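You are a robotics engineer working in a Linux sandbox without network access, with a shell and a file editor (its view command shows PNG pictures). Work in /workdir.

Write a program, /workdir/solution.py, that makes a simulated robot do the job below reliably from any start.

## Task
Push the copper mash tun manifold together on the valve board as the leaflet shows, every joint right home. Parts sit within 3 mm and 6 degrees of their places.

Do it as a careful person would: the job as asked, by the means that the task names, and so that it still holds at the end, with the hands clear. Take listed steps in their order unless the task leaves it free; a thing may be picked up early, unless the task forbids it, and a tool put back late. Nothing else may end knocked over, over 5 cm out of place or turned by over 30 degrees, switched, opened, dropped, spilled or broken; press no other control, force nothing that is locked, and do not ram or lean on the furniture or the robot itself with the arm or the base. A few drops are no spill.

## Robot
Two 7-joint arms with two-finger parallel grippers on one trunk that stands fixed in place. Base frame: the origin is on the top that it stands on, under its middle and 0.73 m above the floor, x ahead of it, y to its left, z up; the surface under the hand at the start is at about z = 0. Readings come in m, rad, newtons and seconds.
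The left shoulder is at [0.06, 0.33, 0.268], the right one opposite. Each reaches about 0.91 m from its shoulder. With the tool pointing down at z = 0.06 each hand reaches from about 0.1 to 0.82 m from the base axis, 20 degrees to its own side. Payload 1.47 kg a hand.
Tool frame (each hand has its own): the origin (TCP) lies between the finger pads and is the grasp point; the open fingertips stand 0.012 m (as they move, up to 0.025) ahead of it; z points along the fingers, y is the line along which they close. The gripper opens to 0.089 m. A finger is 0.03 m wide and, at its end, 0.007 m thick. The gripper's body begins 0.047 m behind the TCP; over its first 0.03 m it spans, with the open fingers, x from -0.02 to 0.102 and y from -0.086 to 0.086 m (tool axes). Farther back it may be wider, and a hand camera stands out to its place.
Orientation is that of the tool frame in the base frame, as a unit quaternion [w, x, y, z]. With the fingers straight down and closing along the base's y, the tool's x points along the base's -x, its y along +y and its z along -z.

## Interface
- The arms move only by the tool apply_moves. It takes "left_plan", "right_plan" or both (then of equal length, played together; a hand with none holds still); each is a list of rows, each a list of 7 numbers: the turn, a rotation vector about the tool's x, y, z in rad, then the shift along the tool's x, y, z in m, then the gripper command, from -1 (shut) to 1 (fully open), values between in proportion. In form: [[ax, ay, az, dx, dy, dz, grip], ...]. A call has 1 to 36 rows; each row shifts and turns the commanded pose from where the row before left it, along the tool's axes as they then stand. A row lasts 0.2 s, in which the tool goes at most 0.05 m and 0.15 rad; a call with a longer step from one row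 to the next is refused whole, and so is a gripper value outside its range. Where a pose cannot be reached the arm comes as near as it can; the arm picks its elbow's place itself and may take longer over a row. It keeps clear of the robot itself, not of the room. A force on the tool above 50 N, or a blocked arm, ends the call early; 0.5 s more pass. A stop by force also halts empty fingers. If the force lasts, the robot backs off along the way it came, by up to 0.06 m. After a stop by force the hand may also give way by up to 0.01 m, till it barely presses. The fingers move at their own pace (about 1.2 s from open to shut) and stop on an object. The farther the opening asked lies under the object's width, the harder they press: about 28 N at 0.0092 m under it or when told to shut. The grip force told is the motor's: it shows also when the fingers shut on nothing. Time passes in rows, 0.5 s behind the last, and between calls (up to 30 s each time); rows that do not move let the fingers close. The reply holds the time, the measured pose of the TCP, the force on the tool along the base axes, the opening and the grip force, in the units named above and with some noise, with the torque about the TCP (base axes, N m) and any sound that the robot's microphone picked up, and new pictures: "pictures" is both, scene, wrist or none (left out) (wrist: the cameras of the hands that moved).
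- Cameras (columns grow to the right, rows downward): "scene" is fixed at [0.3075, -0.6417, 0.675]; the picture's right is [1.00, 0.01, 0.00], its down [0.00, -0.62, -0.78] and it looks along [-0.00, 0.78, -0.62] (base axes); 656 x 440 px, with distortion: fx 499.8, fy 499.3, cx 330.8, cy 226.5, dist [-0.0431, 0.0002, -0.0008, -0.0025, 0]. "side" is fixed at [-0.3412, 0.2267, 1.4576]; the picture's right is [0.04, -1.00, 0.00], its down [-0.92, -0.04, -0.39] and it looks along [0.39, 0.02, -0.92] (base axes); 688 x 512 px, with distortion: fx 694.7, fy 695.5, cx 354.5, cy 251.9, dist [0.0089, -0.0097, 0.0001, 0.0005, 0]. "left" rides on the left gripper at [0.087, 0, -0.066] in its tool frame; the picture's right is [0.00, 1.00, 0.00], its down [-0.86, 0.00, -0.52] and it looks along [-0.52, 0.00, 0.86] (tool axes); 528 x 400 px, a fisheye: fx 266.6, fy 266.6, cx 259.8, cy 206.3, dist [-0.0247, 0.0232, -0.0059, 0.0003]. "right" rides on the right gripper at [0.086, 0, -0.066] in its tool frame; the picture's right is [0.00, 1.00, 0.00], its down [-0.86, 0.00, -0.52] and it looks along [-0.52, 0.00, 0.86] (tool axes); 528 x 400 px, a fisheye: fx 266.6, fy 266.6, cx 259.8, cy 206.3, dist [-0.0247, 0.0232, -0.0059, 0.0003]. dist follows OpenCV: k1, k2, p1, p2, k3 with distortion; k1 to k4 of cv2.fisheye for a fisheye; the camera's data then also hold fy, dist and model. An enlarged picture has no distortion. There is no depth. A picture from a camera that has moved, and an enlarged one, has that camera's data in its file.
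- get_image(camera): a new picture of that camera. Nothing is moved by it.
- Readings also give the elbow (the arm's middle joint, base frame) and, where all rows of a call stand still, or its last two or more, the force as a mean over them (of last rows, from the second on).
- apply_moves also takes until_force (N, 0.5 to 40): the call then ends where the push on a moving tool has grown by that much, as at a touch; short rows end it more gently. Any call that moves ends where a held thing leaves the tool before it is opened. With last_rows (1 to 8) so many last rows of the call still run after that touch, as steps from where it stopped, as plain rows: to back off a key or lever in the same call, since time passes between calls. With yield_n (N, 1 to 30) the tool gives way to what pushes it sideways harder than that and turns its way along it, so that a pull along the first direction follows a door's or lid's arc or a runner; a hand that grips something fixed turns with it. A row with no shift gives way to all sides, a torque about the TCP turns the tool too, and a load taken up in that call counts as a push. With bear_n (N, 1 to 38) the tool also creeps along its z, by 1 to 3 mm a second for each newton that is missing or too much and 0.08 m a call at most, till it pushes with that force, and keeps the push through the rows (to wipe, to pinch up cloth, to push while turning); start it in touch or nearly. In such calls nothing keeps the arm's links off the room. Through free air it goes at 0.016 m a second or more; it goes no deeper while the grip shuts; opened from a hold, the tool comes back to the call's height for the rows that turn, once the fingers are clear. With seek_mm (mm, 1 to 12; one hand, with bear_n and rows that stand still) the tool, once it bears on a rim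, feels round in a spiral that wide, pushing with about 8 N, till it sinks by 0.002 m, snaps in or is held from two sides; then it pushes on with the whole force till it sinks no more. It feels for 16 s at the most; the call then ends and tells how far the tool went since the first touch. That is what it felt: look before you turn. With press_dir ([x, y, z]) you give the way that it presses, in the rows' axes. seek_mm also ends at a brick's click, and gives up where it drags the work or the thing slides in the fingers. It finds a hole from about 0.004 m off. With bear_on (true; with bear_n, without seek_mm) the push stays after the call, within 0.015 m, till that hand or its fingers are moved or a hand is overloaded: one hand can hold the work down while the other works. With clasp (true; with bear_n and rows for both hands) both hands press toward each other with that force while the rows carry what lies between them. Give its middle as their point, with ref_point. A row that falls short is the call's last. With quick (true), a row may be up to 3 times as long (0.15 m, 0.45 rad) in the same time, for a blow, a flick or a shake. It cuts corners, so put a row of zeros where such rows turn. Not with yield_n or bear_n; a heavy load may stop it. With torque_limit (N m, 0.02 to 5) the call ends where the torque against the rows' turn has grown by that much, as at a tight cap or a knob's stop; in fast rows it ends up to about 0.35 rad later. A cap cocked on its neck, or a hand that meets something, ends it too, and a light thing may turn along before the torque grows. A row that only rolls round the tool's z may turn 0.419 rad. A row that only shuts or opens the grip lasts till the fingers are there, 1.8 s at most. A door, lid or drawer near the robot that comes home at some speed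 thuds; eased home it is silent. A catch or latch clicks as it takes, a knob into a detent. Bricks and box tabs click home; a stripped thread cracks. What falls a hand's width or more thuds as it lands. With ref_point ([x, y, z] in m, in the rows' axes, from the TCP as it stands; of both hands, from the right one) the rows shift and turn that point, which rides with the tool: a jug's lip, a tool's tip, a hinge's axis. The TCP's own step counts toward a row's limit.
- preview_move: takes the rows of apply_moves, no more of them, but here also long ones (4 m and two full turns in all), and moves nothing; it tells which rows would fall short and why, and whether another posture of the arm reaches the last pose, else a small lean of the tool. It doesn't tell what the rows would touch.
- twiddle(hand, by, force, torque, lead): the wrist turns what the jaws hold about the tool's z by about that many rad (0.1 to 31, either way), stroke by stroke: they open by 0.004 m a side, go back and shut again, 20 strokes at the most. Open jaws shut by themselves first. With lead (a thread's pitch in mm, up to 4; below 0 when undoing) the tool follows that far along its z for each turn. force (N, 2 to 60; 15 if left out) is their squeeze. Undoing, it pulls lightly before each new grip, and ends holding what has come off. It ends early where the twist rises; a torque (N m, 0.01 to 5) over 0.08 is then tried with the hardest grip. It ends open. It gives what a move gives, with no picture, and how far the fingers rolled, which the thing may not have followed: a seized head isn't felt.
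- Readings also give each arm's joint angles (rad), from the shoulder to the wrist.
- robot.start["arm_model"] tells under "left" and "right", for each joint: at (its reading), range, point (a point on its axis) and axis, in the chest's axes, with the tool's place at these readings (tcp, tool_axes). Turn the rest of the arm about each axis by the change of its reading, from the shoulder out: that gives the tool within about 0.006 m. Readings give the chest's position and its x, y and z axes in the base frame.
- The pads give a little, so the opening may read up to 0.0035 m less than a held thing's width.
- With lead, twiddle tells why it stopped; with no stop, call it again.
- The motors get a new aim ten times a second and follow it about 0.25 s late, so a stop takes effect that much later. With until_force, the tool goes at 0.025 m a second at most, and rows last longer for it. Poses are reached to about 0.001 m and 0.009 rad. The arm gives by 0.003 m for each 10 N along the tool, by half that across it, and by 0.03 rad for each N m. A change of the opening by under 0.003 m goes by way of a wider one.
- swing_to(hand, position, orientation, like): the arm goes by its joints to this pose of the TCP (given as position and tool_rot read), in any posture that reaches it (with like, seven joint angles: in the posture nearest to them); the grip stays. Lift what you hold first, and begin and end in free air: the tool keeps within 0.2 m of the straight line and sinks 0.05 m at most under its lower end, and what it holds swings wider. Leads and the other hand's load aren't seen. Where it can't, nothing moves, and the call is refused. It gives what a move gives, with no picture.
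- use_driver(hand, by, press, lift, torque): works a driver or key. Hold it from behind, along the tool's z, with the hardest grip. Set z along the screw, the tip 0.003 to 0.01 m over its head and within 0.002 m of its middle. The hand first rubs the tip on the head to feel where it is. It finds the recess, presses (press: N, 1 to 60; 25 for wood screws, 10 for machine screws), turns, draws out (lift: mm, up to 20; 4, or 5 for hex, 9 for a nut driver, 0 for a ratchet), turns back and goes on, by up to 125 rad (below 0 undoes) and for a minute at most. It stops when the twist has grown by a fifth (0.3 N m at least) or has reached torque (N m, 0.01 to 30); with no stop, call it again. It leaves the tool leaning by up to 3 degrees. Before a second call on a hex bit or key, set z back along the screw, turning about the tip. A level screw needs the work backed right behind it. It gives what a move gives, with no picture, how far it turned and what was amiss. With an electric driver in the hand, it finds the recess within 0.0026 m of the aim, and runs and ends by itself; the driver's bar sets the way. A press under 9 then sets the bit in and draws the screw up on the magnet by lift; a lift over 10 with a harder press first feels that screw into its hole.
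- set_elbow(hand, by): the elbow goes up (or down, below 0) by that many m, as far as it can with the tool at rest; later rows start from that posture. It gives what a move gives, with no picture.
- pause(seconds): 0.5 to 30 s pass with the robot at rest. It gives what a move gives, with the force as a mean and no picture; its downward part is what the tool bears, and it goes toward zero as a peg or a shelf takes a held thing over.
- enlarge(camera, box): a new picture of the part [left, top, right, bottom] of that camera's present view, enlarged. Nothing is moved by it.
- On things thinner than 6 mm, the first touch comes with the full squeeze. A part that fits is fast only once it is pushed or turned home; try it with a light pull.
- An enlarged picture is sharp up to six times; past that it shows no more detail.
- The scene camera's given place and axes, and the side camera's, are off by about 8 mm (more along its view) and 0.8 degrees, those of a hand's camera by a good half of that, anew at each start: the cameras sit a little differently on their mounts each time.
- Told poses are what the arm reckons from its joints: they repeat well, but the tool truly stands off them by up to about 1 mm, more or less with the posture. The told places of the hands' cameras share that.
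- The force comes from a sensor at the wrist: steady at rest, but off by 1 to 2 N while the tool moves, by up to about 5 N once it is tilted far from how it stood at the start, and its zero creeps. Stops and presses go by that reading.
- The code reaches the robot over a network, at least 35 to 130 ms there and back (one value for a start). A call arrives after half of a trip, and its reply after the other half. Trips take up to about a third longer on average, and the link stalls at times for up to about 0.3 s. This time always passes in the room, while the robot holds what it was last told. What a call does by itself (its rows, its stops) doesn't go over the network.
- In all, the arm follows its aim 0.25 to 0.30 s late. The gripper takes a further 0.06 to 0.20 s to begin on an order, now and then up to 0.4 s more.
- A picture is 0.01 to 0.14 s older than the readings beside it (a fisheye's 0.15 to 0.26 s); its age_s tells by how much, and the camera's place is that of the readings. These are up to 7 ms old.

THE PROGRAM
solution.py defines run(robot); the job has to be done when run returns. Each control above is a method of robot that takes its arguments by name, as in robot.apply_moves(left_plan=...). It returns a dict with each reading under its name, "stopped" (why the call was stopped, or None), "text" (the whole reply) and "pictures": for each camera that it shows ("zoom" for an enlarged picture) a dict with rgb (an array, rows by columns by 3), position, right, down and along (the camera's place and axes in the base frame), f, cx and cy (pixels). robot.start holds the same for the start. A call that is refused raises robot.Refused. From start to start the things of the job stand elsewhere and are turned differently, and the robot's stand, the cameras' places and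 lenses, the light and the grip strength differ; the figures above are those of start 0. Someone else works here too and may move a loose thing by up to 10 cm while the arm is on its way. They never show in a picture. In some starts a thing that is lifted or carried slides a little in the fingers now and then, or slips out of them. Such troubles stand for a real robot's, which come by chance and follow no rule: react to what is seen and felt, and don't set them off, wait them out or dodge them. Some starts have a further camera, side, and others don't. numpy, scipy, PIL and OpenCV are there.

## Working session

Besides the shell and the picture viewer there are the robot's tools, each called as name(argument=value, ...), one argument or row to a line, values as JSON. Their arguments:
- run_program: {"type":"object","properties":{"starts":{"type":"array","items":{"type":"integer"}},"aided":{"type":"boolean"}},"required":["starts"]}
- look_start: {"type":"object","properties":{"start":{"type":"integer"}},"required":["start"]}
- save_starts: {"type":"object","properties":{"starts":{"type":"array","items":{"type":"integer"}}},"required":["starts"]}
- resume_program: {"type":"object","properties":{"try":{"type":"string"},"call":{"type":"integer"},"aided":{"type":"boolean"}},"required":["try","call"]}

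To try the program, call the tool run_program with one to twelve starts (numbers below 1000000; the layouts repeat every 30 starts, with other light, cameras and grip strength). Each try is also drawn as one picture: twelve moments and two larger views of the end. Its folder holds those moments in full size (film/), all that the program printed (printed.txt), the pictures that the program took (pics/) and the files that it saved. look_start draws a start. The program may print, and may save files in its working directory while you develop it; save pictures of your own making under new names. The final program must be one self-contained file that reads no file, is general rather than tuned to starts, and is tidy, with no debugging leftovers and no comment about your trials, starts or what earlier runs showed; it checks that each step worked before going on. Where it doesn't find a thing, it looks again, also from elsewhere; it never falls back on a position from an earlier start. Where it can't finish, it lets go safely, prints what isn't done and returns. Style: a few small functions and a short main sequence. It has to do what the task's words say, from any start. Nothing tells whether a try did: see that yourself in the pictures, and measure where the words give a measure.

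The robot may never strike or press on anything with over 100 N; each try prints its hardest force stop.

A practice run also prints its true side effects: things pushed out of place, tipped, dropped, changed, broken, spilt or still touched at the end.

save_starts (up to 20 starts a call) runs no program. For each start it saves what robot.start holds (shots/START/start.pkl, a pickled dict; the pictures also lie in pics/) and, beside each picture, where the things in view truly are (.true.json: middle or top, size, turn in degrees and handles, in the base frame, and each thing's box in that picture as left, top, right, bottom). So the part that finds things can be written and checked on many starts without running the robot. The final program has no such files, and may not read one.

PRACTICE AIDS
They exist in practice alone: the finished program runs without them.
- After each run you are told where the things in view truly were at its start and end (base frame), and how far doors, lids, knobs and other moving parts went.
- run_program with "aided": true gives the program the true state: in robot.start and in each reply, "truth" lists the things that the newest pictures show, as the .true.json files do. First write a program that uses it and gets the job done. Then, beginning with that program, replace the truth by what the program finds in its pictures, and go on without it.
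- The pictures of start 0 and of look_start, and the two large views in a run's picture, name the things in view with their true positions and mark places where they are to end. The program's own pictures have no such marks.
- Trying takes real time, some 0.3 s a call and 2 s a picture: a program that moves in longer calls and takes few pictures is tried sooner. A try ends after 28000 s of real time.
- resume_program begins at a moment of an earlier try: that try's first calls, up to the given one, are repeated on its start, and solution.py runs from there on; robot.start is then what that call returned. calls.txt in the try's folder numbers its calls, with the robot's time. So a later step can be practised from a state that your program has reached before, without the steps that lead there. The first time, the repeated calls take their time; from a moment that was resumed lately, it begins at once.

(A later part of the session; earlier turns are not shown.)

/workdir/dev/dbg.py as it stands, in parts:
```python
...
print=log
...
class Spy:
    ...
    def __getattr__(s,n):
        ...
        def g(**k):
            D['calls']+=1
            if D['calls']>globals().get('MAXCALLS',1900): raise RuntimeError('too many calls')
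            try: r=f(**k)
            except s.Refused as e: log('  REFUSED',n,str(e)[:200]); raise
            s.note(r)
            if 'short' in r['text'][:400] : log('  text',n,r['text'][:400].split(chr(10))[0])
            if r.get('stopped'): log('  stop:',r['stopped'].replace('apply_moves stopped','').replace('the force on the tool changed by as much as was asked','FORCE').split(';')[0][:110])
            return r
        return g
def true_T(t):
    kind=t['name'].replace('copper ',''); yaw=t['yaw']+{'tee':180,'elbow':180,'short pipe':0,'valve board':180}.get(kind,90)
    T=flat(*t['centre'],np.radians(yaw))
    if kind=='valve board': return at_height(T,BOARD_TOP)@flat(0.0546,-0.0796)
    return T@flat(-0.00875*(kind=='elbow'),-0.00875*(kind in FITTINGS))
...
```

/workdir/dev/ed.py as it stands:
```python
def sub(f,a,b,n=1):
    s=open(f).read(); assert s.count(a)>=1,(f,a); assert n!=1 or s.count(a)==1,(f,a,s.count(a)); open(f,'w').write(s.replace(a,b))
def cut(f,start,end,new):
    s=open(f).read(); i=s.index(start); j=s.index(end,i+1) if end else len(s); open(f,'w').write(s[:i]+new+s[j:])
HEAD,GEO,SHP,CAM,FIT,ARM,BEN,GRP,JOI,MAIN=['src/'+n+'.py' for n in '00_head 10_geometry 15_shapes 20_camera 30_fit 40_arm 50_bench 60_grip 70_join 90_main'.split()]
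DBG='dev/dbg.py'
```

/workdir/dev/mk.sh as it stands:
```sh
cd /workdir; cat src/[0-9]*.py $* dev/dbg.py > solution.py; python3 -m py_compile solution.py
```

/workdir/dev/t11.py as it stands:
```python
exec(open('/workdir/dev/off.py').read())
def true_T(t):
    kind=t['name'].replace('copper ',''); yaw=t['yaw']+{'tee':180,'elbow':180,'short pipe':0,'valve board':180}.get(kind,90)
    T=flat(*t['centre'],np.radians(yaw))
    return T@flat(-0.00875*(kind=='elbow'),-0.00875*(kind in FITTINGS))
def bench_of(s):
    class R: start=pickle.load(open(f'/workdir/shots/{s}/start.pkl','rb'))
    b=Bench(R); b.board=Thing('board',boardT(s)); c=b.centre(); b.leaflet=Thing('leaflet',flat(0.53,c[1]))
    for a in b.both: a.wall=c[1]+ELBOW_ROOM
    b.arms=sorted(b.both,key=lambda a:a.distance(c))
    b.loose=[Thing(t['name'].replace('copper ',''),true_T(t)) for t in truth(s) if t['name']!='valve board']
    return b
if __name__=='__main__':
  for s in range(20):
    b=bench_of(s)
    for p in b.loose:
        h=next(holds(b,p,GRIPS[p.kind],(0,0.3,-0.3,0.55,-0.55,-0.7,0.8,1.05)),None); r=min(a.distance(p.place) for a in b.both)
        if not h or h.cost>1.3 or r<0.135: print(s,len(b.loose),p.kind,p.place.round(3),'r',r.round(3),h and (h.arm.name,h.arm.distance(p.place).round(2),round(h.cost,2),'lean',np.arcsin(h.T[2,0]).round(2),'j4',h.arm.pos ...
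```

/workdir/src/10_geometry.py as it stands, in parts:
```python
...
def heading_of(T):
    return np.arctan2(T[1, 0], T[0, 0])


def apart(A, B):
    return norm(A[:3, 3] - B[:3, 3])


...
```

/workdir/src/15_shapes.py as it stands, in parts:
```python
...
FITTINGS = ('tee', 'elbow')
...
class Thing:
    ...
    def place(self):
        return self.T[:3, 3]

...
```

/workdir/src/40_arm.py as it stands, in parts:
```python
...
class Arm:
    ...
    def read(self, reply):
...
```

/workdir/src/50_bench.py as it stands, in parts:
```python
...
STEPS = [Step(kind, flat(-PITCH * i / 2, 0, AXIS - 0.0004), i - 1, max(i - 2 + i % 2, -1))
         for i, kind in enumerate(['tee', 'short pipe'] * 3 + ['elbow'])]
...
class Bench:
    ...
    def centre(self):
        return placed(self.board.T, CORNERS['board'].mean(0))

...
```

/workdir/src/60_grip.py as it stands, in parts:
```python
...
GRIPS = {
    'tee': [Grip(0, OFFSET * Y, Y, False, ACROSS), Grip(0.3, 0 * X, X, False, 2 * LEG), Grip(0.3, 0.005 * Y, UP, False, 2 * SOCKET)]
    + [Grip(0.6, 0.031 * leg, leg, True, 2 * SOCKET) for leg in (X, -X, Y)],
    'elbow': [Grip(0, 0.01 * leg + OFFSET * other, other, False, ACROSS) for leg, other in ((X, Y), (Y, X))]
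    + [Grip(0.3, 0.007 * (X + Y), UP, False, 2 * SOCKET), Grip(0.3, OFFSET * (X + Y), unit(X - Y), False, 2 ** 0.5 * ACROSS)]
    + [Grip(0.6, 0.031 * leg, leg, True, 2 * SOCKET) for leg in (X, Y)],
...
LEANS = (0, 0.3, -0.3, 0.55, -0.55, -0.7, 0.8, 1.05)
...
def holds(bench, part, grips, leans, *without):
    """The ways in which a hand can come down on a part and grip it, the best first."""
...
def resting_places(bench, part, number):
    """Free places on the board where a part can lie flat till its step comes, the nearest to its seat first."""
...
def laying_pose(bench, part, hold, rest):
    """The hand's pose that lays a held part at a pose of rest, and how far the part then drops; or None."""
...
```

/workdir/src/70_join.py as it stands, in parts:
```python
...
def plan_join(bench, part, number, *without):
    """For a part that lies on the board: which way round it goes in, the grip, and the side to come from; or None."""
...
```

```bash
cd /workdir && cat > dev/t40.py <<'E'
exec(open('/workdir/dev/t11.py').read().split("if __name__")[0])
s,N=int(sys.argv[1]),int(sys.argv[2]); b=bench_of(s)
print('board',b.board.place,np.degrees(heading_of(b.board.T)))
for n,step in enumerate(STEPS):
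    p=min((p for p in b.loose if p.kind==step.kind),key=lambda p:norm(p.place-b.centre()))
    if n==N:
        print(p.place,np.degrees(heading_of(p.T)),[(q.kind,q.place.round(3)) for q in b.loose if q is not p and apart(p.T,q.T)<0.15])
        H=list(islice(holds(b,p,GRIPS[p.kind],LEANS),24)); print('holds',[(h.arm.name[0],round(float(h.cost),2)) for h in H])
        for pl in resting_places(b,p,n):
            j=plan_join(b,pl,n,p); loc=inv(b.board.T)@pl.T
            print(loc[:2,3].round(3),round(heading_of(loc),1),j and (j.hold.arm.name,round(float(j.cost),2),j.hold.T[:3,2].round(2)),sum(laying_pose(b,p,h,pl.T) is not None for h in H))
        break
    b.loose.remove(p); b.fitted[n]=Thing(p.kind,b.board.T@step.seat)
E
python3 dev/t40.py 8 7; python3 dev/t40.py 6 13
```

```text
board [ 0.2745 -0.3232  0.0175] -91.0
[ 0.368 -0.062  0.011] -1.0 [('stop end', array([0.304, 0.065, 0.023]))]
holds []
[0.047 0.115] -1.6 ('right', 2.17, array([-0., -0., -1.])) 0
[0.047 0.155] -1.6 ('right', 1.97, array([-0., -0., -1.])) 0
[0.08  0.155] -1.6 ('right', 1.97, array([-0., -0., -1.])) 0
[0.115 0.115] -1.6 ('right', 2.17, array([-0., -0., -1.])) 0
[0.115 0.155] -1.6 ('right', 1.97, array([-0., -0., -1.])) 0
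[-0.038  0.062] 0.0 ('right', 2.13, array([ 0., -0., -1.])) 0
[-0.038  0.062] 3.1 ('right', 2.13, array([ 0., -0., -1.])) 0
[-0.     0.155] 0.0 ('right', 2.13, array([ 0., -0., -1.])) 0
[-0.     0.155] 3.1 ('right', 2.13, array([ 0., -0., -1.])) 0
[-0.037  0.155] 0.0 ('right', 2.13, array([ 0., -0., -1.])) 0
[-0.037  0.155] 3.1 ('right', 2.13, array([ 0., -0., -1.])) 0
[-0.075  0.062] 0.0 ('right', 2.13, array([ 0., -0., -1.])) 0
[-0.075  0.062] 3.1 ('right', 2.13, array([ 0., -0., -1.])) 0
[0.047 0.155] 0.0 ('right', 2.13, array([ 0., -0., -1.])) 0
[0.047 0.155] 3.1 ('right', 2.13, array([ 0., -0., -1.])) 0
[-0.075  0.155] 0.0 ('right', 2.13, array([ 0., -0., -1.])) 0
[-0.075  0.155] 3.1 ('right', 2.13, array([ 0., -0., -1.])) 0
[0.08  0.155] 0.0 ('right', 2.13, array([ 0., -0., -1.])) 0
[0.08  0.155] 3.1 ('right', 2.13, array([ 0., -0., -1.])) 0
[-0.113  0.062] 0.0 ('right', 2.13, array([ 0., -0., -1.])) 0
[-0.113  0.062] 3.1 ('right', 2.13, array([ 0., -0., -1.])) 0
[0.115 0.115] 0.0 ('right', 2.13, array([ 0., -0., -1.])) 0
[0.115 0.115] 3.1 ('right', 2.13, array([ 0., -0., -1.])) 0
[-0.112  0.155] 0.0 ('right', 2.13, array([ 0., -0., -1.])) 0
[-0.112  0.155] 3.1 ('right', 2.13, array([ 0., -0., -1.])) 0
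[0.115 0.155] 0.0 ('right', 2.13, array([ 0., -0., -1.])) 0
[0.115 0.155] 3.1 ('right', 2.13, array([ 0., -0., -1.])) 0
[-0.15   0.062] 0.0 ('right', 2.13, array([ 0., -0., -1.])) 0
[-0.15   0.062] 3.1 ('right', 2.13, array([ 0., -0., -1.])) 0
[-0.15   0.155] 0.0 ('right', 2.13, array([ 0., -0., -1.])) 0
[-0.15   0.155] 3.1 ('right', 2.13, array([ 0., -0., -1.])) 0
[-0.188  0.062] 0.0 ('right', 2.13, array([ 0., -0., -1.])) 0
[-0.188  0.062] 3.1 ('right', 2.13, array([ 0., -0., -1.])) 0
[-0.188  0.155] 0.0 ('right', 2.13, array([ 0., -0., -1.])) 0
[-0.188  0.155] 3.1 ('right', 2.13, array([ 0., -0., -1.])) 0
[-0.225  0.062] 0.0 ('right', 2.13, array([ 0., -0., -1.])) 0
[-0.225  0.062] 3.1 ('right', 2.13, array([ 0., -0., -1.])) 0
[-0.225  0.155] 0.0 ('right', 2.13, array([ 0., -0., -1.])) 0
[-0.225  0.155] 3.1 ('right', 2.13, array([ 0., -0., -1.])) 0
[0.047 0.115] 1.6 ('right', 2.17, array([-0., -0., -1.])) 0
[0.047 0.155] 1.6 ('right', 1.97, array([-0., -0., -1.])) 0
[0.08  0.155] 1.6 ('right', 1.97, array([-0., -0., -1.])) 0
[0.115 0.115] 1.6 ('right', 2.17, array([-0., -0., -1.])) 0
[0.115 0.155] 1.6 ('right', 1.97, array([-0., -0., -1.])) 0
board [ 0.4103 -0.2126  0.0175] 87.0
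[ 0.118 -0.03   0.014] -172.0 []
holds [('r', 0.27), ('r', 0.47), ('r', 0.57), ('r', 0.57), ('r', 0.61), ('r', 0.68), ('r', 0.68), ('r', 0.7), ('r', 0.7), ('r', 0.79), ('r', 0.79), ('r', 0.8), ('l', 0.87), ('r', 0.87), ('r', 0.89), ('r', 0.89), ('r', 0.9), ('r', 0.9), ('r', 0.91), ('r', 0.91), ('l', 0.97), ('r', 0.99), ('r', 0.99), ('r', 0.99)]
[-0.112  0.155] -1.6 None 0
[-0.188  0.155] -1.6 None 0
[-0.112  0.062] -1.6 None 4
[-0.188  0.062] -1.6 None 4
[-0.038  0.155] -1.6 None 2
[-0.038  0.062] -1.6 None 4
[0.047 0.155] -1.6 ('left', 2.95, array([-0., -0., -1.])) 8
[0.047 0.115] -1.6 ('left', 3.03, array([-0., -0., -1.])) 19
[0.047 0.062] -1.6 None 6
[0.08  0.155] -1.6 ('left', 2.61, array([-0., -0., -1.])) 24
[0.08  0.115] -1.6 ('left', 2.61, array([-0., -0., -1.])) 24
[-0.112  0.155] -0.0 ('left', 3.85, array([ 0., -0., -1.])) 1
[-0.112  0.155] 3.1 ('left', 3.85, array([ 0., -0., -1.])) 4
[-0.188  0.155] -0.0 None 7
[-0.188  0.155] 3.1 None 3
[0.115 0.155] -1.6 ('left', 2.61, array([-0., -0., -1.])) 19
[0.115 0.115] -1.6 ('left', 2.61, array([-0., -0., -1.])) 23
[0.115 0.062] -1.6 None 6
[-0.112  0.062] -0.0 None 5
[-0.112  0.062] 3.1 None 7
[-0.188  0.062] -0.0 None 8
[-0.188  0.062] 3.1 None 7
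[-0.038  0.155] -0.0 ('left', 3.2, array([ 0., -0., -1.])) 1
[-0.038  0.155] 3.1 ('left', 3.2, array([ 0., -0., -1.])) 8
[-0.038  0.062] -0.0 ('left', 3.27, array([ 0., -0., -1.])) 5
[-0.038  0.062] 3.1 ('left', 3.27, array([ 0., -0., -1.])) 7
[0.047 0.155] -0.0 ('left', 2.76, array([ 0., -0., -1.])) 11
[0.047 0.155] 3.1 ('left', 2.76, array([ 0., -0., -1.])) 23
[0.047 0.115] -0.0 ('left', 2.76, array([ 0., -0., -1.])) 21
[0.047 0.115] 3.1 ('left', 2.76, array([ 0., -0., -1.])) 22
[0.047 0.062] -0.0 ('left', 3.03, array([ 0., -0., -1.])) 13
[0.047 0.062] 3.1 ('left', 3.03, array([ 0., -0., -1.])) 5
[0.08  0.155] -0.0 ('left', 2.76, array([ 0., -0., -1.])) 19
[0.08  0.155] 3.1 ('left', 2.76, array([ 0., -0., -1.])) 23
[0.08  0.115] -0.0 ('left', 2.82, array([ 0., -0., -1.])) 24
[0.08  0.115] 3.1 ('left', 2.82, array([ 0., -0., -1.])) 24
[-0.112  0.155] 1.6 None 0
[-0.188  0.155] 1.6 None 2
[0.115 0.155] -0.0 ('left', 2.76, array([ 0., -0., -1.])) 19
[0.115 0.155] 3.1 ('left', 2.76, array([ 0., -0., -1.])) 23
[0.115 0.115] -0.0 ('left', 2.82, array([ 0., -0., -1.])) 21
[0.115 0.115] 3.1 ('left', 2.82, array([ 0., -0., -1.])) 23
[0.115 0.062] -0.0 ('left', 3.02, array([ 0., -0., -1.])) 2
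[0.115 0.062] 3.1 ('left', 3.02, array([ 0., -0., -1.])) 13
[-0.112  0.062] 1.6 None 4
[-0.188  0.062] 1.6 None 4
[-0.038  0.155] 1.6 None 0
[-0.038  0.062] 1.6 None 4
[0.047 0.155] 1.6 ('left', 3.27, array([-0., -0., -1.])) 6
[0.047 0.115] 1.6 ('left', 3.35, array([-0., -0., -1.])) 19
[0.047 0.062] 1.6 None 8
[0.08  0.155] 1.6 ('left', 2.92, array([-0., -0., -1.])) 20
[0.08  0.115] 1.6 ('left', 2.92, array([-0., -0., -1.])) 20
[0.115 0.155] 1.6 ('left', 2.92, array([-0., -0., -1.])) 21
[0.115 0.115] 1.6 ('left', 2.92, array([-0., -0., -1.])) 20
[0.115 0.062] 1.6 None 4
```

View /workdir/runs/033_start8/pics/000_side.png

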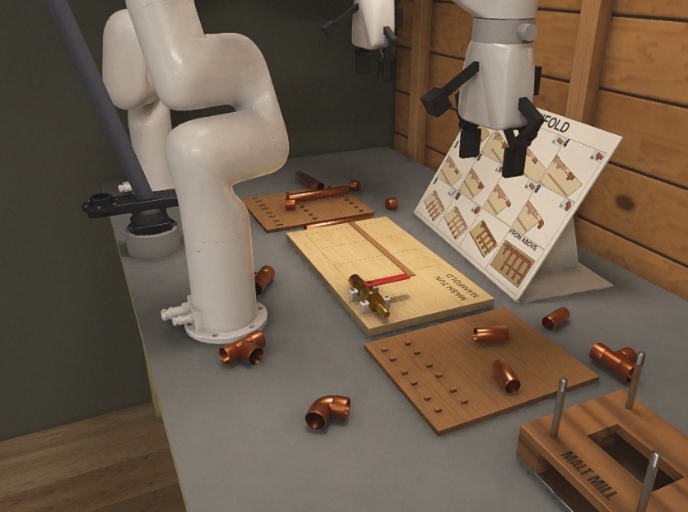

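```bash
cd /workdir && sed -i "s/'MAXCALLS',1900/'MAXCALLS',2500/" dev/dbg.py && python3 - <<'E'
exec(open('dev/ed.py').read())
sub(DBG,'''def true_T(t):
    kind=t['name'].replace('copper ',''); yaw=t['yaw']+{'tee':180,'elbow':180,'short pipe':0,'valve board':180}.get(kind,90)
''','''def true_T(t):
    kind=t['name'].replace('copper ',''); yaw=t['yaw']+{'tee':180,'elbow':180,'short pipe':0,'valve board':180}.get(kind,90)
    if kind in FITTINGS and t['tilt']>170: yaw+=180 if kind=='tee' else FLIP
''')
sub(DBG,"D=dict(","FLIP=90\nD=dict(")
E
grep -h "copper elbow.*ttilt 180" runs/033_start*/log.txt | head -5; grep -h "copper tee.*ttilt 180" runs/033_start*/log.txt | head -5
```

```text
[609 876s]   recognise2 1.2s elbow [0.3713 0.33   0.03  ] yaw 87 tilt 3.7 q 0.92 | copper elbow err [ 1.  -0.8 -1.8] dyaw -89.0 ttilt 180
[616 882s]   confirmed True elbow 178/203 0.0s | copper elbow err [ 0.5 -0.4 -0.2] dyaw -90.1 ttilt 180
[629 898s]   confirmed True elbow 110/124 0.0s | copper elbow err [ 0.4  0.2 -0.2] dyaw -89.6 ttilt 180
[643 915s]   confirmed True elbow 156/178 0.3s | copper elbow err [ 1.4  0.4 -0.4] dyaw -89.0 ttilt 180
[922 1295s]   confirmed True elbow 156/180 0.1s | copper elbow err [ 0.1 -0.5 -0.4] dyaw -89.9 ttilt 180
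[134 196s]   recognise1 0.8s tee [0.379  0.0858 0.028 ] yaw -168 tilt 3.5 q 0.89 | copper tee err [-0.2  0.2 -3.4] dyaw 179.8 ttilt 180
[140 202s]   recognise2 1.2s tee [0.3792 0.087  0.0283] yaw -168 tilt 1.2 q 0.88 | copper tee err [-0.1  1.4 -2.6] dyaw 179.7 ttilt 180
[147 209s]   confirmed True tee 205/259 0.0s | copper tee err [-0.1  0.2 -0.2] dyaw 179.8 ttilt 180
[172 247s]   confirmed True tee 211/236 0.3s | copper tee err [ 0.5  0.1 -0.4] dyaw -179.9 ttilt 180
[224 319s]   confirmed True tee 210/251 0.1s | copper tee err [ 0.8 -0.6 -0.4] dyaw -179.7 ttilt 180
```

```bash
cd /workdir && sed -i "s/^FLIP=90/FLIP=-90/" dev/dbg.py && sh dev/mk.sh
```

```text
(no output)
```

run_program(
  starts=[8,11,12,13,14,15,17,18,19,33,34,36],
  aided=true,
)

```text
start 8: the program ran to its end; ended at 1876 s after 1319 calls; force stops 0; side effects: none; picture: runs/035_start8/film.png
truly, at the start (base frame, m): valve board middle [0.355, -0.27, 0.028], turned 89.0 degrees; drilled pipe middle [0.408, 0.219, 0.017], turned 0.0 degrees; stop end middle [0.499, 0.142, 0.014], turned 33.0 degrees; drilled pipe middle [0.388, 0.105, 0.02], turned -90.0 degrees; stop end middle [0.173, 0.231, 0.014], turned -9.0 degrees; drilled pipe middle [0.14, -0.014, 0.011], turned 139.0 degrees; stop end middle [0.304, 0.065, 0.023], turned -113.0 degrees; drilled pipe middle [0.368, -0.062, 0.011], turned -91.0 degrees; stop end middle [0.521, -0.008, 0.014], turned -87.0 degrees; copper tee middle [0.137, -0.237, 0.014], turned -128.0 degrees; short pipe middle [0.391, -0.555, 0.02], turned 161.0 degrees; copper tee middle [0.515, -0.674, 0.014], turned 92.0 degrees; short pipe middle [0.518, -0.549, 0.011], turned -163.0 degrees; copper tee middle [0.063, -0.436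, 0.014], turned 21.0 degrees; short pipe middle [0.349, -0.643, 0.02], turned 73.0 degrees; copper elbow middle [0.117, -0.601, 0.014], turned 50.0 degrees
truly, at the end (base frame, m): valve board middle [0.355, -0.27, 0.028], turned 89.0 degrees; drilled pipe middle [0.368, -0.1, 0.03], turned 89.0 degrees; stop end middle [0.436, -0.177, 0.031], turned 89.0 degrees; drilled pipe middle [0.366, -0.175, 0.03], turned 89.0 degrees; stop end middle [0.438, -0.101, 0.031], turned 89.0 degrees; drilled pipe middle [0.365, -0.25, 0.03], turned -91.0 degrees; stop end middle [0.434, -0.251, 0.031], turned 89.0 degrees; drilled pipe middle [0.363, -0.325, 0.03], turned 89.0 degrees; stop end middle [0.432, -0.327, 0.031], turned 89.0 degrees; copper tee middle [0.283, -0.324, 0.031], turned 89.0 degrees; short pipe middle [0.275, -0.286, 0.03], turned 88.0 degrees; copper tee middle [0.286, -0.174, 0.031], turned 89.0 degrees; short pipe middle [0.277, -0.211, 0.03], turned -91.0 degrees; copper tee middle [0.285, -0.249, 0.031], turned 89.0 degrees; short pipe middle [0.278, -0.136, 0.03], turned 89.0 degrees; copper elbow middle [0.287, -0.108, 0.031], turned 89.0 degrees

start 11: the program ran to its end; ended at 2053 s after 1591 calls; force stops 0; side effects: none; picture: runs/035_start11/film.png
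truly, at the start (base frame, m): valve board middle [0.351, 0.158, 0.028], turned -87.0 degrees; drilled pipe middle [0.273, 0.641, 0.016], turned 177.0 degrees; stop end middle [0.176, 0.288, 0.014], turned 108.0 degrees; drilled pipe middle [0.353, 0.531, 0.02], turned 82.0 degrees; stop end middle [0.101, 0.422, 0.014], turned -17.0 degrees; drilled pipe middle [0.392, 0.657, 0.011], turned -90.0 degrees; stop end middle [0.144, 0.509, 0.014], turned 164.0 degrees; drilled pipe middle [0.388, 0.401, 0.02], turned -90.0 degrees; stop end middle [0.278, 0.408, 0.023], turned -44.0 degrees; copper tee middle [0.407, -0.094, 0.023], turned 156.0 degrees; short pipe middle [0.51, -0.242, 0.011], turned 118.0 degrees; copper tee middle [0.135, -0.054, 0.014], turned 108.0 degrees; short pipe middle [0.312, -0.152, 0.02], turned 104.0 degrees; copper tee middle [0.62, -0.161, 0.014], turned 47.0 degrees; short pipe middle [0.322, -0.305, 0.011], turned 154.0 degrees; copper elbow middle [0.26, -0.324, 0.014], turned 150.0 degrees
truly, at the end (base frame, m): valve board middle [0.351, 0.158, 0.028], turned -87.0 degrees; drilled pipe middle [0.347, 0.062, 0.03], turned -87.0 degrees; stop end middle [0.27, 0.208, 0.031], turned -87.0 degrees; drilled pipe middle [0.343, 0.137, 0.03], turned 94.0 degrees; stop end middle [0.281, -0.016, 0.031], turned -87.0 degrees; drilled pipe middle [0.35, -0.013, 0.03], turned 93.0 degrees; stop end middle [0.278, 0.058, 0.031], turned -87.0 degrees; drilled pipe middle [0.338, 0.212, 0.03], turned -87.0 degrees; stop end middle [0.272, 0.133, 0.031], turned -87.0 degrees; copper tee middle [0.419, 0.217, 0.031], turned -86.0 degrees; short pipe middle [0.434, 0.105, 0.03], turned 92.0 degrees; copper tee middle [0.427, 0.067, 0.031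], turned -87.0 degrees; short pipe middle [0.429, 0.18, 0.03], turned 93.0 degrees; copper tee middle [0.423, 0.142, 0.031], turned -86.0 degrees; short pipe middle [0.438, 0.03, 0.03], turned 94.0 degrees; copper elbow middle [0.431, 0.0, 0.031], turned 3.0 degrees

start 12: the program ran to its end; ended at 2108 s after 1506 calls; force stops 0; side effects: none; picture: runs/035_start12/film.png
truly, at the start (base frame, m): valve board middle [0.342, 0.248, 0.028], turned -88.0 degrees; drilled pipe middle [0.209, 0.694, 0.011], turned 112.0 degrees; stop end middle [0.097, 0.442, 0.014], turned 126.0 degrees; drilled pipe middle [0.408, 0.604, 0.02], turned -89.0 degrees; stop end middle [0.099, 0.561, 0.014], turned -39.0 degrees; drilled pipe middle [0.128, 0.489, 0.011], turned -90.0 degrees; stop end middle [0.343, 0.748, 0.014], turned -140.0 degrees; drilled pipe middle [0.41, 0.5, 0.02], turned -89.0 degrees; stop end middle [0.449, 0.734, 0.014], turned -74.0 degrees; copper tee middle [0.354, -0.216, 0.014], turned 5.0 degrees; short pipe middle [0.179, 0.154, 0.011], turned -127.0 degrees; copper tee middle [0.358, -0.063, 0.023], turned -54.0 degrees; short pipe middle [0.171, 0.036, 0.011], turned 48.0 degrees; copper tee middle [0.486, -0.164, 0.02], turned -30.0 degrees; short pipe middle [0.199, -0.141, 0.011], turned 104.0 degrees; copper elbow middle [0.516, -0.01, 0.014], turned 50.0 degrees
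truly, at the end (base frame, m): valve board middle [0.342, 0.248, 0.028], turned -88.0 degrees; drilled pipe middle [0.335, 0.152, 0.03], turned 92.0 degrees; stop end middle [0.261, 0.3, 0.031], turned -89.0 degrees; drilled pipe middle [0.336, 0.077, 0.03], turned 91.0 degrees; stop end middle [0.264, 0.225, 0.031], turned -89.0 degrees; drilled pipe middle [0.332, 0.227, 0.03], turned -89.0 degrees; stop end middle [0.266, 0.149, 0.031], turned 92.0 degrees; drilled pipe middle [0.331, 0.302, 0.03], turned -88.0 degrees; stop end middle [0.268, 0.076, 0.031], turned -89.0 degrees; copper tee middle [0.415, 0.155, 0.031], turned -89.0 degrees; short pipe middle [0.421, 0.267, 0.03], turned -90.0 degrees; copper tee middle [0.412, 0.304, 0.031], turned -89.0 degrees; short pipe middle [0.423, 0.192, 0.03], turned -88.0 degrees; copper tee middle [0.413, 0.229, 0.031], turned -88.0 degrees; short pipe middle [0.424, 0.116, 0.03], turned 91.0 degrees; copper elbow middle [0.416, 0.087, 0.031], turned -88.0 degrees

start 13: the program ran to its end; ended at 1769 s after 1350 calls; force stops 0; side effects: none; picture: runs/035_start13/film.png
truly, at the start (base frame, m): valve board middle [0.349, -0.167, 0.028], turned -92.0 degrees; drilled pipe middle [0.395, 0.246, 0.02], turned -86.0 degrees; stop end middle [0.206, 0.096, 0.014], turned 145.0 degrees; drilled pipe middle [0.399, 0.194, 0.02], turned -86.0 degrees; stop end middle [0.284, 0.104, 0.023], turned -158.0 degrees; drilled pipe middle [0.142, -0.125, 0.011], turned 25.0 degrees; stop end middle [0.22, 0.278, 0.014], turned -138.0 degrees; drilled pipe middle [0.441, 0.362, 0.011], turned -84.0 degrees; stop end middle [0.481, 0.07, 0.023], turned 124.0 degrees; copper tee middle [0.33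, -0.495, 0.023], turned 124.0 degrees; short pipe middle [0.154, -0.267, 0.011], turned -27.0 degrees; copper tee middle [0.367, -0.573, 0.023], turned -3.0 degrees; short pipe middle [0.181, -0.509, 0.011], turned -93.0 degrees; copper tee middle [0.512, -0.503, 0.014], turned 47.0 degrees; short pipe middle [0.512, -0.604, 0.011], turned -128.0 degrees; copper elbow middle [0.165, -0.619, 0.014], turned -115.0 degrees
truly, at the end (base frame, m): valve board middle [0.349, -0.166, 0.028], turned -92.0 degrees; drilled pipe middle [0.334, -0.261, 0.03], turned -92.0 degrees; stop end middle [0.269, -0.182, 0.031], turned -92.0 degrees; drilled pipe middle [0.339, -0.185, 0.03], turned -92.0 degrees; stop end middle [0.273, -0.108, 0.031], turned -92.0 degrees; drilled pipe middle [0.342, -0.111, 0.03], turned -92.0 degrees; stop end middle [0.264, -0.333, 0.031], turned -92.0 degrees; drilled pipe middle [0.332, -0.335, 0.03], turned -92.0 degrees; stop end middle [0.267, -0.259, 0.031], turned -92.0 degrees; copper tee middle [0.419, -0.189, 0.031], turned -92.0 degrees; short pipe middle [0.429, -0.152, 0.03], turned -93.0 degrees; copper tee middle [0.415, -0.264, 0.031], turned -92.0 degrees; short pipe middle [0.422, -0.302, 0.03], turned 87.0 degrees; copper tee middle [0.422, -0.114, 0.031], turned -93.0 degrees; short pipe middle [0.426, -0.226, 0.03], turned -94.0 degrees; copper elbow middle [0.412, -0.33, 0.031], turned -93.0 degrees

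start 14: the program ran to its end; ended at 1660 s after 1215 calls; force stops 0; side effects: none; picture: runs/035_start14/film.png
truly, at the start (base frame, m): valve board middle [0.35, 0.349, 0.028], turned -90.0 degrees; drilled pipe middle [0.439, 0.837, 0.011], turned 102.0 degrees; stop end middle [0.199, 0.743, 0.014], turned -97.0 degrees; drilled pipe middle [0.194, 0.842, 0.011], turned 140.0 degrees; stop end middle [0.146, 0.732, 0.014], turned -36.0 degrees; drilled pipe middle [0.388, 0.653, 0.02], turned -90.0 degrees; stop end middle [0.139, 0.509, 0.014], turned 34.0 degrees; drilled pipe middle [0.388, 0.601, 0.02], turned -90.0 degrees; stop end middle [0.517, 0.637, 0.014], turned 0.0 degrees; copper tee middle [0.603, 0.066, 0.014], turned 173.0 degrees; short pipe middle [0.165, -0.021, 0.011], turned 101.0 degrees; copper tee middle [0.406, -0.024, 0.023], turned -91.0 degrees; short pipe middle [0.491, -0.096, 0.011], turned 45.0 degrees; copper tee middle [0.575, -0.04, 0.014], turned 58.0 degrees; short pipe middle [0.381, -0.109, 0.011], turned 175.0 degrees; copper elbow middle [0.158, 0.062, 0.014], turned -62.0 degrees
truly, at the end (base frame, m): valve board middle [0.35, 0.349, 0.028], turned -90.0 degrees; drilled pipe middle [0.339, 0.255, 0.03], turned 91.0 degrees; stop end middle [0.27, 0.18, 0.031], turned -90.0 degrees; drilled pipe middle [0.341, 0.179, 0.03], turned 90.0 degrees; stop end middle [0.271, 0.254, 0.031], turned -90.0 degrees; drilled pipe middle [0.34, 0.329, 0.03], turned 91.0 degrees; stop end middle [0.27, 0.405, 0.031], turned -90.0 degrees; drilled pipe middle [0.34, 0.404, 0.03], turned 90.0 degrees; stop end middle [0.27, 0.329, 0.031], turned -90.0 degrees; copper tee middle [0.421, 0.404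, 0.031], turned -90.0 degrees; short pipe middle [0.429, 0.217, 0.03], turned 93.0 degrees; copper tee middle [0.421, 0.33, 0.031], turned -90.0 degrees; short pipe middle [0.429, 0.367, 0.03], turned 90.0 degrees; copper tee middle [0.42, 0.255, 0.031], turned -90.0 degrees; short pipe middle [0.429, 0.292, 0.03], turned -90.0 degrees; copper elbow middle [0.421, 0.188, 0.031], turned -90.0 degrees

start 15: the program ran to its end; ended at 1783 s after 1332 calls; force stops 0; side effects: none; picture: runs/035_start15/film.png
truly, at the start (base frame, m): valve board middle [0.338, -0.145, 0.028], turned -89.0 degrees; drilled pipe middle [0.511, 0.322, 0.011], turned -86.0 degrees; stop end middle [0.374, 0.326, 0.014], turned -143.0 degrees; drilled pipe middle [0.119, 0.124, 0.011], turned 23.0 degrees; stop end middle [0.065, 0.133, 0.014], turned -104.0 degrees; drilled pipe middle [0.388, 0.153, 0.02], turned -90.0 degrees; stop end middle [0.221, 0.349, 0.014], turned 146.0 degrees; drilled pipe middle [0.388, 0.101, 0.02], turned -90.0 degrees; stop end middle [0.498, 0.148, 0.014], turned -139.0 degrees; copper tee middle [0.328, -0.571, 0.023], turned 124.0 degrees; short pipe middle [0.11, -0.573, 0.011], turned 71.0 degrees; copper tee middle [0.198, -0.512, 0.017], turned 56.0 degrees; short pipe middle [0.593, -0.396, 0.011], turned 67.0 degrees; copper tee middle [0.48, -0.461, 0.021], turned -117.0 degrees; short pipe middle [0.586, -0.577, 0.011], turned -44.0 degrees; copper elbow middle [0.394, -0.455, 0.023], turned 79.0 degrees
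truly, at the end (base frame, m): valve board middle [0.338, -0.145, 0.028], turned -89.0 degrees; drilled pipe middle [0.329, -0.316, 0.03], turned -89.0 degrees; stop end middle [0.26, -0.242, 0.031], turned -89.0 degrees; drilled pipe middle [0.328, -0.24, 0.03], turned -89.0 degrees; stop end middle [0.259, -0.092, 0.031], turned -89.0 degrees; drilled pipe middle [0.328, -0.165, 0.03], turned -89.0 degrees; stop end middle [0.261, -0.317, 0.031], turned -89.0 degrees; drilled pipe middle [0.328, -0.09, 0.03], turned 91.0 degrees; stop end middle [0.259, -0.166, 0.031], turned -89.0 degrees; copper tee middle [0.409, -0.239, 0.031], turned -90.0 degrees; short pipe middle [0.418, -0.276, 0.03], turned -89.0 degrees; copper tee middle [0.408, -0.164, 0.031], turned -89.0 degrees; short pipe middle [0.417, -0.126, 0.03], turned -90.0 degrees; copper tee middle [0.408, -0.089, 0.031], turned -90.0 degrees; short pipe middle [0.418, -0.202, 0.03], turned -89.0 degrees; copper elbow middle [0.41, -0.305, 0.031], turned -89.0 degrees

start 17: the program ran to its end; ended at 1754 s after 1318 calls; force stops 0; side effects: none; picture: runs/035_start17/film.png
truly, at the start (base frame, m): valve board middle [0.35, 0.049, 0.028], turned -89.0 degrees; drilled pipe middle [0.349, 0.592, 0.011], turned -73.0 degrees; stop end middle [0.161, 0.15, 0.014], turned 116.0 degrees; drilled pipe middle [0.396, 0.404, 0.02], turned -92.0 degrees; stop end middle [0.233, 0.349, 0.023], turned -158.0 degrees; drilled pipe middle [0.394, 0.352, 0.02], turned -92.0 degrees; stop end middle [0.198, 0.203, 0.014], turned 123.0 degrees; drilled pipe middle [0.392, 0.3, 0.02], turned -92.0 degrees; stop end middle [0.227, 0.541, 0.014], turned 6.0 degrees; copper tee middle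 [0.386, -0.355, 0.023], turned 57.0 degrees; short pipe middle [0.153, 0.041, 0.011], turned -9.0 degrees; copper tee middle [0.151, -0.406, 0.014], turned 52.0 degrees; short pipe middle [0.357, -0.239, 0.02], turned -27.0 degrees; copper tee middle [0.482, -0.256, 0.023], turned 129.0 degrees; short pipe middle [0.17, -0.064, 0.011], turned 47.0 degrees; copper elbow middle [0.175, -0.274, 0.014], turned -20.0 degrees
truly, at the end (base frame, m): valve board middle [0.349, 0.049, 0.028], turned -89.0 degrees; drilled pipe middle [0.34, -0.122, 0.03], turned -89.0 degrees; stop end middle [0.269, 0.101, 0.031], turned -89.0 degrees; drilled pipe middle [0.341, -0.046, 0.03], turned 91.0 degrees; stop end middle [0.272, -0.047, 0.031], turned -89.0 degrees; drilled pipe middle [0.339, 0.028, 0.03], turned -89.0 degrees; stop end middle [0.27, 0.027, 0.031], turned -90.0 degrees; drilled pipe middle [0.338, 0.103, 0.03], turned -88.0 degrees; stop end middle [0.272, -0.123, 0.031], turned -89.0 degrees; copper tee middle [0.42, 0.03, 0.031], turned -89.0 degrees; short pipe middle [0.428, 0.067, 0.03], turned -90.0 degrees; copper tee middle [0.422, -0.045, 0.031], turned -89.0 degrees; short pipe middle [0.43, -0.008, 0.03], turned -88.0 degrees; copper tee middle [0.419, 0.105, 0.031], turned -90.0 degrees; short pipe middle [0.431, -0.083, 0.03], turned 90.0 degrees; copper elbow middle [0.422, -0.112, 0.031], turned -89.0 degrees

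start 18: the program ran to its end; ended at 1872 s after 1405 calls; force stops 0; side effects: none; picture: runs/035_start18/film.png
truly, at the start (base frame, m): valve board middle [0.346, 0.145, 0.028], turned -90.0 degrees; drilled pipe middle [0.259, 0.652, 0.017], turned 179.0 degrees; stop end middle [0.488, 0.346, 0.014], turned -4.0 degrees; drilled pipe middle [0.107, 0.552, 0.011], turned -20.0 degrees; stop end middle [0.206, 0.371, 0.014], turned -4.0 degrees; drilled pipe middle [0.343, 0.482, 0.02], turned -90.0 degrees; stop end middle [0.503, 0.53, 0.014], turned 173.0 degrees; drilled pipe middle [0.343, 0.43, 0.02], turned -90.0 degrees; stop end middle [0.5, 0.467, 0.014], turned -44.0 degrees; copper tee middle [0.328, -0.09, 0.023], turned 175.0 degrees; short pipe middle [0.174, 0.124, 0.011], turned 11.0 degrees; copper tee middle [0.068, -0.085, 0.014], turned -98.0 degrees; short pipe middle [0.147, -0.021, 0.011], turned -142.0 degrees; copper tee middle [0.329, -0.217, 0.023], turned 107.0 degrees; short pipe middle [0.112, -0.207, 0.011], turned -6.0 degrees; copper elbow middle [0.503, -0.297, 0.014], turned -30.0 degrees
truly, at the end (base frame, m): valve board middle [0.346, 0.145, 0.028], turned -90.0 degrees; drilled pipe middle [0.335, -0.026, 0.03], turned 90.0 degrees; stop end middle [0.267, 0.124, 0.031], turned -90.0 degrees; drilled pipe middle [0.337, 0.049, 0.03], turned -90.0 degrees; stop end middle [0.267, 0.199, 0.031], turned -90.0 degrees; drilled pipe middle [0.336, 0.124, 0.03], turned 90.0 degrees; stop end middle [0.266, -0.025, 0.031], turned -90.0 degrees; drilled pipe middle [0.336, 0.199, 0.03], turned -90.0 degrees; stop end middle [0.267, 0.049, 0.031], turned -91.0 degrees; copper tee middle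 [0.417, 0.199, 0.031], turned -91.0 degrees; short pipe middle [0.425, 0.161, 0.03], turned -89.0 degrees; copper tee middle [0.417, 0.049, 0.031], turned -90.0 degrees; short pipe middle [0.426, 0.087, 0.03], turned 90.0 degrees; copper tee middle [0.417, 0.124, 0.031], turned -90.0 degrees; short pipe middle [0.425, 0.012, 0.03], turned 88.0 degrees; copper elbow middle [0.416, -0.017, 0.031], turned -90.0 degrees

start 19: the program ran to its end; ended at 1993 s after 1483 calls; force stops 0; side effects: none; picture: runs/035_start19/film.png
truly, at the start (base frame, m): valve board middle [0.346, 0.245, 0.028], turned -90.0 degrees; drilled pipe middle [0.306, 0.771, 0.011], turned -17.0 degrees; stop end middle [0.145, 0.616, 0.014], turned -129.0 degrees; drilled pipe middle [0.163, 0.538, 0.016], turned 88.0 degrees; stop end middle [0.508, 0.584, 0.014], turned -152.0 degrees; drilled pipe middle [0.332, 0.579, 0.02], turned -69.0 degrees; stop end middle [0.495, 0.421, 0.014], turned 126.0 degrees; drilled pipe middle [0.388, 0.501, 0.02], turned -90.0 degrees; stop end middle [0.195, 0.422, 0.014], turned 128.0 degrees; copper tee middle [0.666, -0.024, 0.014], turned 44.0 degrees; short pipe middle [0.51, -0.095, 0.011], turned -30.0 degrees; copper tee middle [0.329, -0.032, 0.023], turned -123.0 degrees; short pipe middle [0.153, 0.197, 0.011], turned -24.0 degrees; copper tee middle [0.43, 0.006, 0.023], turned -167.0 degrees; short pipe middle [0.33, -0.119, 0.02], turned 90.0 degrees; copper elbow middle [0.136, -0.124, 0.014], turned 67.0 degrees
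truly, at the end (base frame, m): valve board middle [0.346, 0.245, 0.028], turned -90.0 degrees; drilled pipe middle [0.336, 0.076, 0.03], turned -89.0 degrees; stop end middle [0.267, 0.151, 0.031], turned -90.0 degrees; drilled pipe middle [0.337, 0.226, 0.03], turned 90.0 degrees; stop end middle [0.267, 0.076, 0.031], turned -90.0 degrees; drilled pipe middle [0.336, 0.151, 0.03], turned -90.0 degrees; stop end middle [0.266, 0.225, 0.031], turned -90.0 degrees; drilled pipe middle [0.336, 0.3, 0.03], turned -90.0 degrees; stop end middle [0.267, 0.3, 0.031], turned -90.0 degrees; copper tee middle [0.416, 0.151, 0.031], turned -90.0 degrees; short pipe middle [0.425, 0.189, 0.03], turned -91.0 degrees; copper tee middle [0.417, 0.226, 0.031], turned -91.0 degrees; short pipe middle [0.426, 0.263, 0.03], turned -90.0 degrees; copper tee middle [0.417, 0.3, 0.031], turned -90.0 degrees; short pipe middle [0.425, 0.114, 0.03], turned 91.0 degrees; copper elbow middle [0.417, 0.085, 0.031], turned -90.0 degrees

start 33: the program ran to its end; ended at 2044 s after 1537 calls; force stops 0; side effects: none; picture: runs/035_start33/film.png
truly, at the start (base frame, m): valve board middle [0.345, 0.052, 0.028], turned -89.0 degrees; drilled pipe middle [0.503, 0.561, 0.011], turned -132.0 degrees; stop end middle [0.19, 0.219, 0.014], turned 41.0 degrees; drilled pipe middle [0.23, 0.531, 0.011], turned -88.0 degrees; stop end middle [0.152, 0.05, 0.014], turned 174.0 degrees; drilled pipe middle [0.421, 0.352, 0.02], turned -90.0 degrees; stop end middle [0.336, 0.442, 0.023], turned 33.0 degrees; drilled pipe middle [0.461, 0.302, 0.02], turned 85.0 degrees; stop end middle [0.339, 0.296, 0.023], turned 75.0 degrees; copper tee middle [0.441, -0.384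, 0.023], turned 53.0 degrees; short pipe middle [0.118, -0.206, 0.011], turned -33.0 degrees; copper tee middle [0.38, -0.234, 0.023], turned 179.0 degrees; short pipe middle [0.307, -0.26, 0.02], turned 166.0 degrees; copper tee middle [0.604, -0.232, 0.014], turned 22.0 degrees; short pipe middle [0.285, -0.156, 0.011], turned 0.0 degrees; copper elbow middle [0.207, -0.199, 0.019], turned -81.0 degrees
truly, at the end (base frame, m): valve board middle [0.345, 0.052, 0.028], turned -89.0 degrees; drilled pipe middle [0.336, -0.12, 0.03], turned 91.0 degrees; stop end middle [0.266, 0.031, 0.031], turned -89.0 degrees; drilled pipe middle [0.336, -0.044, 0.03], turned -90.0 degrees; stop end middle [0.265, 0.105, 0.031], turned -89.0 degrees; drilled pipe middle [0.336, 0.031, 0.03], turned -90.0 degrees; stop end middle [0.268, -0.121, 0.031], turned -89.0 degrees; drilled pipe middle [0.335, 0.106, 0.03], turned 91.0 degrees; stop end middle [0.267, -0.044, 0.031], turned -89.0 degrees; copper tee middle [0.417, -0.043, 0.031], turned -89.0 degrees; short pipe middle [0.426, -0.081, 0.03], turned -91.0 degrees; copper tee middle [0.416, 0.106, 0.031], turned -90.0 degrees; short pipe middle [0.425, 0.069, 0.03], turned 89.0 degrees; copper tee middle [0.416, 0.031, 0.031], turned -90.0 degrees; short pipe middle [0.425, -0.006, 0.03], turned 91.0 degrees; copper elbow middle [0.417, -0.109, 0.031], turned -90.0 degrees

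start 34: the program ran to its end; ended at 2520 s after 1866 calls; force stops 0; side effects: none; picture: runs/035_start34/film.png
truly, at the start (base frame, m): valve board middle [0.346, 0.045, 0.028], turned -90.0 degrees; drilled pipe middle [0.348, 0.58, 0.011], turned 147.0 degrees; stop end middle [0.194, 0.299, 0.014], turned 34.0 degrees; drilled pipe middle [0.388, 0.405, 0.02], turned -90.0 degrees; stop end middle [0.459, 0.565, 0.014], turned -43.0 degrees; drilled pipe middle [0.388, 0.353, 0.02], turned -90.0 degrees; stop end middle [0.281, 0.279, 0.023], turned -178.0 degrees; drilled pipe middle [0.198, 0.438, 0.011], turned -5.0 degrees; stop end middle [0.265, 0.562, 0.014], turned 140.0 degrees; copper tee middle [0.117, -0.158, 0.014], turned -171.0 degrees; short pipe middle [0.19, -0.136, 0.011], turned -128.0 degrees; copper tee middle [0.435, -0.363, 0.023], turned -41.0 degrees; short pipe middle [0.469, -0.188, 0.02], turned -8.0 degrees; copper tee middle [0.52, -0.256, 0.014], turned 59.0 degrees; short pipe middle [0.294, -0.403, 0.016], turned -75.0 degrees; copper elbow middle [0.23, -0.416, 0.014], turned 41.0 degrees
truly, at the end (base frame, m): valve board middle [0.346, 0.045, 0.028], turned -90.0 degrees; drilled pipe middle [0.336, -0.049, 0.03], turned 90.0 degrees; stop end middle [0.267, 0.025, 0.031], turned -90.0 degrees; drilled pipe middle [0.337, 0.025, 0.03], turned -90.0 degrees; stop end middle [0.267, -0.126, 0.031], turned -90.0 degrees; drilled pipe middle [0.336, 0.1, 0.03], turned -90.0 degrees; stop end middle [0.267, 0.1, 0.031], turned -90.0 degrees; drilled pipe middle [0.336, -0.125, 0.03], turned -90.0 degrees; stop end middle [0.267, -0.05, 0.031], turned -90.0 degrees; copper tee middle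 [0.417, -0.049, 0.031], turned -90.0 degrees; short pipe middle [0.426, -0.012, 0.03], turned 89.0 degrees; copper tee middle [0.417, 0.026, 0.031], turned -90.0 degrees; short pipe middle [0.426, 0.063, 0.03], turned -90.0 degrees; copper tee middle [0.417, 0.1, 0.031], turned -90.0 degrees; short pipe middle [0.426, -0.088, 0.03], turned 92.0 degrees; copper elbow middle [0.417, -0.117, 0.031], turned -91.0 degrees

start 36: the program ran to its end; ended at 1994 s after 1428 calls; force stops 0; side effects: none; picture: runs/035_start36/film.png
truly, at the start (base frame, m): valve board middle [0.328, -0.263, 0.028], turned -93.0 degrees; drilled pipe middle [0.319, 0.259, 0.011], turned -123.0 degrees; stop end middle [0.102, 0.123, 0.014], turned 133.0 degrees; drilled pipe middle [0.397, 0.091, 0.02], turned -88.0 degrees; stop end middle [0.171, -0.18, 0.014], turned -31.0 degrees; drilled pipe middle [0.399, 0.039, 0.02], turned -88.0 degrees; stop end middle [0.118, -0.03, 0.014], turned 98.0 degrees; drilled pipe middle [0.444, -0.01, 0.02], turned 93.0 degrees; stop end middle [0.185, 0.013, 0.014], turned -118.0 degrees; copper tee middle [0.327, -0.574, 0.023], turned -163.0 degrees; short pipe middle [0.1, -0.44, 0.011], turned 163.0 degrees; copper tee middle [0.155, -0.711, 0.014], turned -31.0 degrees; short pipe middle [0.094, -0.589, 0.011], turned 87.0 degrees; copper tee middle [0.518, -0.589, 0.014], turned 23.0 degrees; short pipe middle [0.449, -0.518, 0.02], turned 25.0 degrees; copper elbow middle [0.516, -0.694, 0.014], turned 78.0 degrees
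truly, at the end (base frame, m): valve board middle [0.328, -0.263, 0.028], turned -93.0 degrees; drilled pipe middle [0.315, -0.357, 0.03], turned 87.0 degrees; stop end middle [0.241, -0.429, 0.031], turned -92.0 degrees; drilled pipe middle [0.318, -0.283, 0.03], turned -93.0 degrees; stop end middle [0.252, -0.204, 0.031], turned -93.0 degrees; drilled pipe middle [0.322, -0.208, 0.03], turned 87.0 degrees; stop end middle [0.248, -0.279, 0.031], turned -93.0 degrees; drilled pipe middle [0.31, -0.432, 0.03], turned 87.0 degrees; stop end middle [0.245, -0.354, 0.031], turned -93.0 degrees; copper tee middle [0.402, -0.212, 0.031], turned -92.0 degrees; short pipe middle [0.405, -0.324, 0.03], turned -92.0 degrees; copper tee middle [0.395, -0.361, 0.031], turned -93.0 degrees; short pipe middle [0.401, -0.399, 0.03], turned -94.0 degrees; copper tee middle [0.398, -0.287, 0.031], turned -93.0 degrees; short pipe middle [0.409, -0.25, 0.03], turned -94.0 degrees; copper elbow middle [0.391, -0.427, 0.031], turned -93.0 degrees
```

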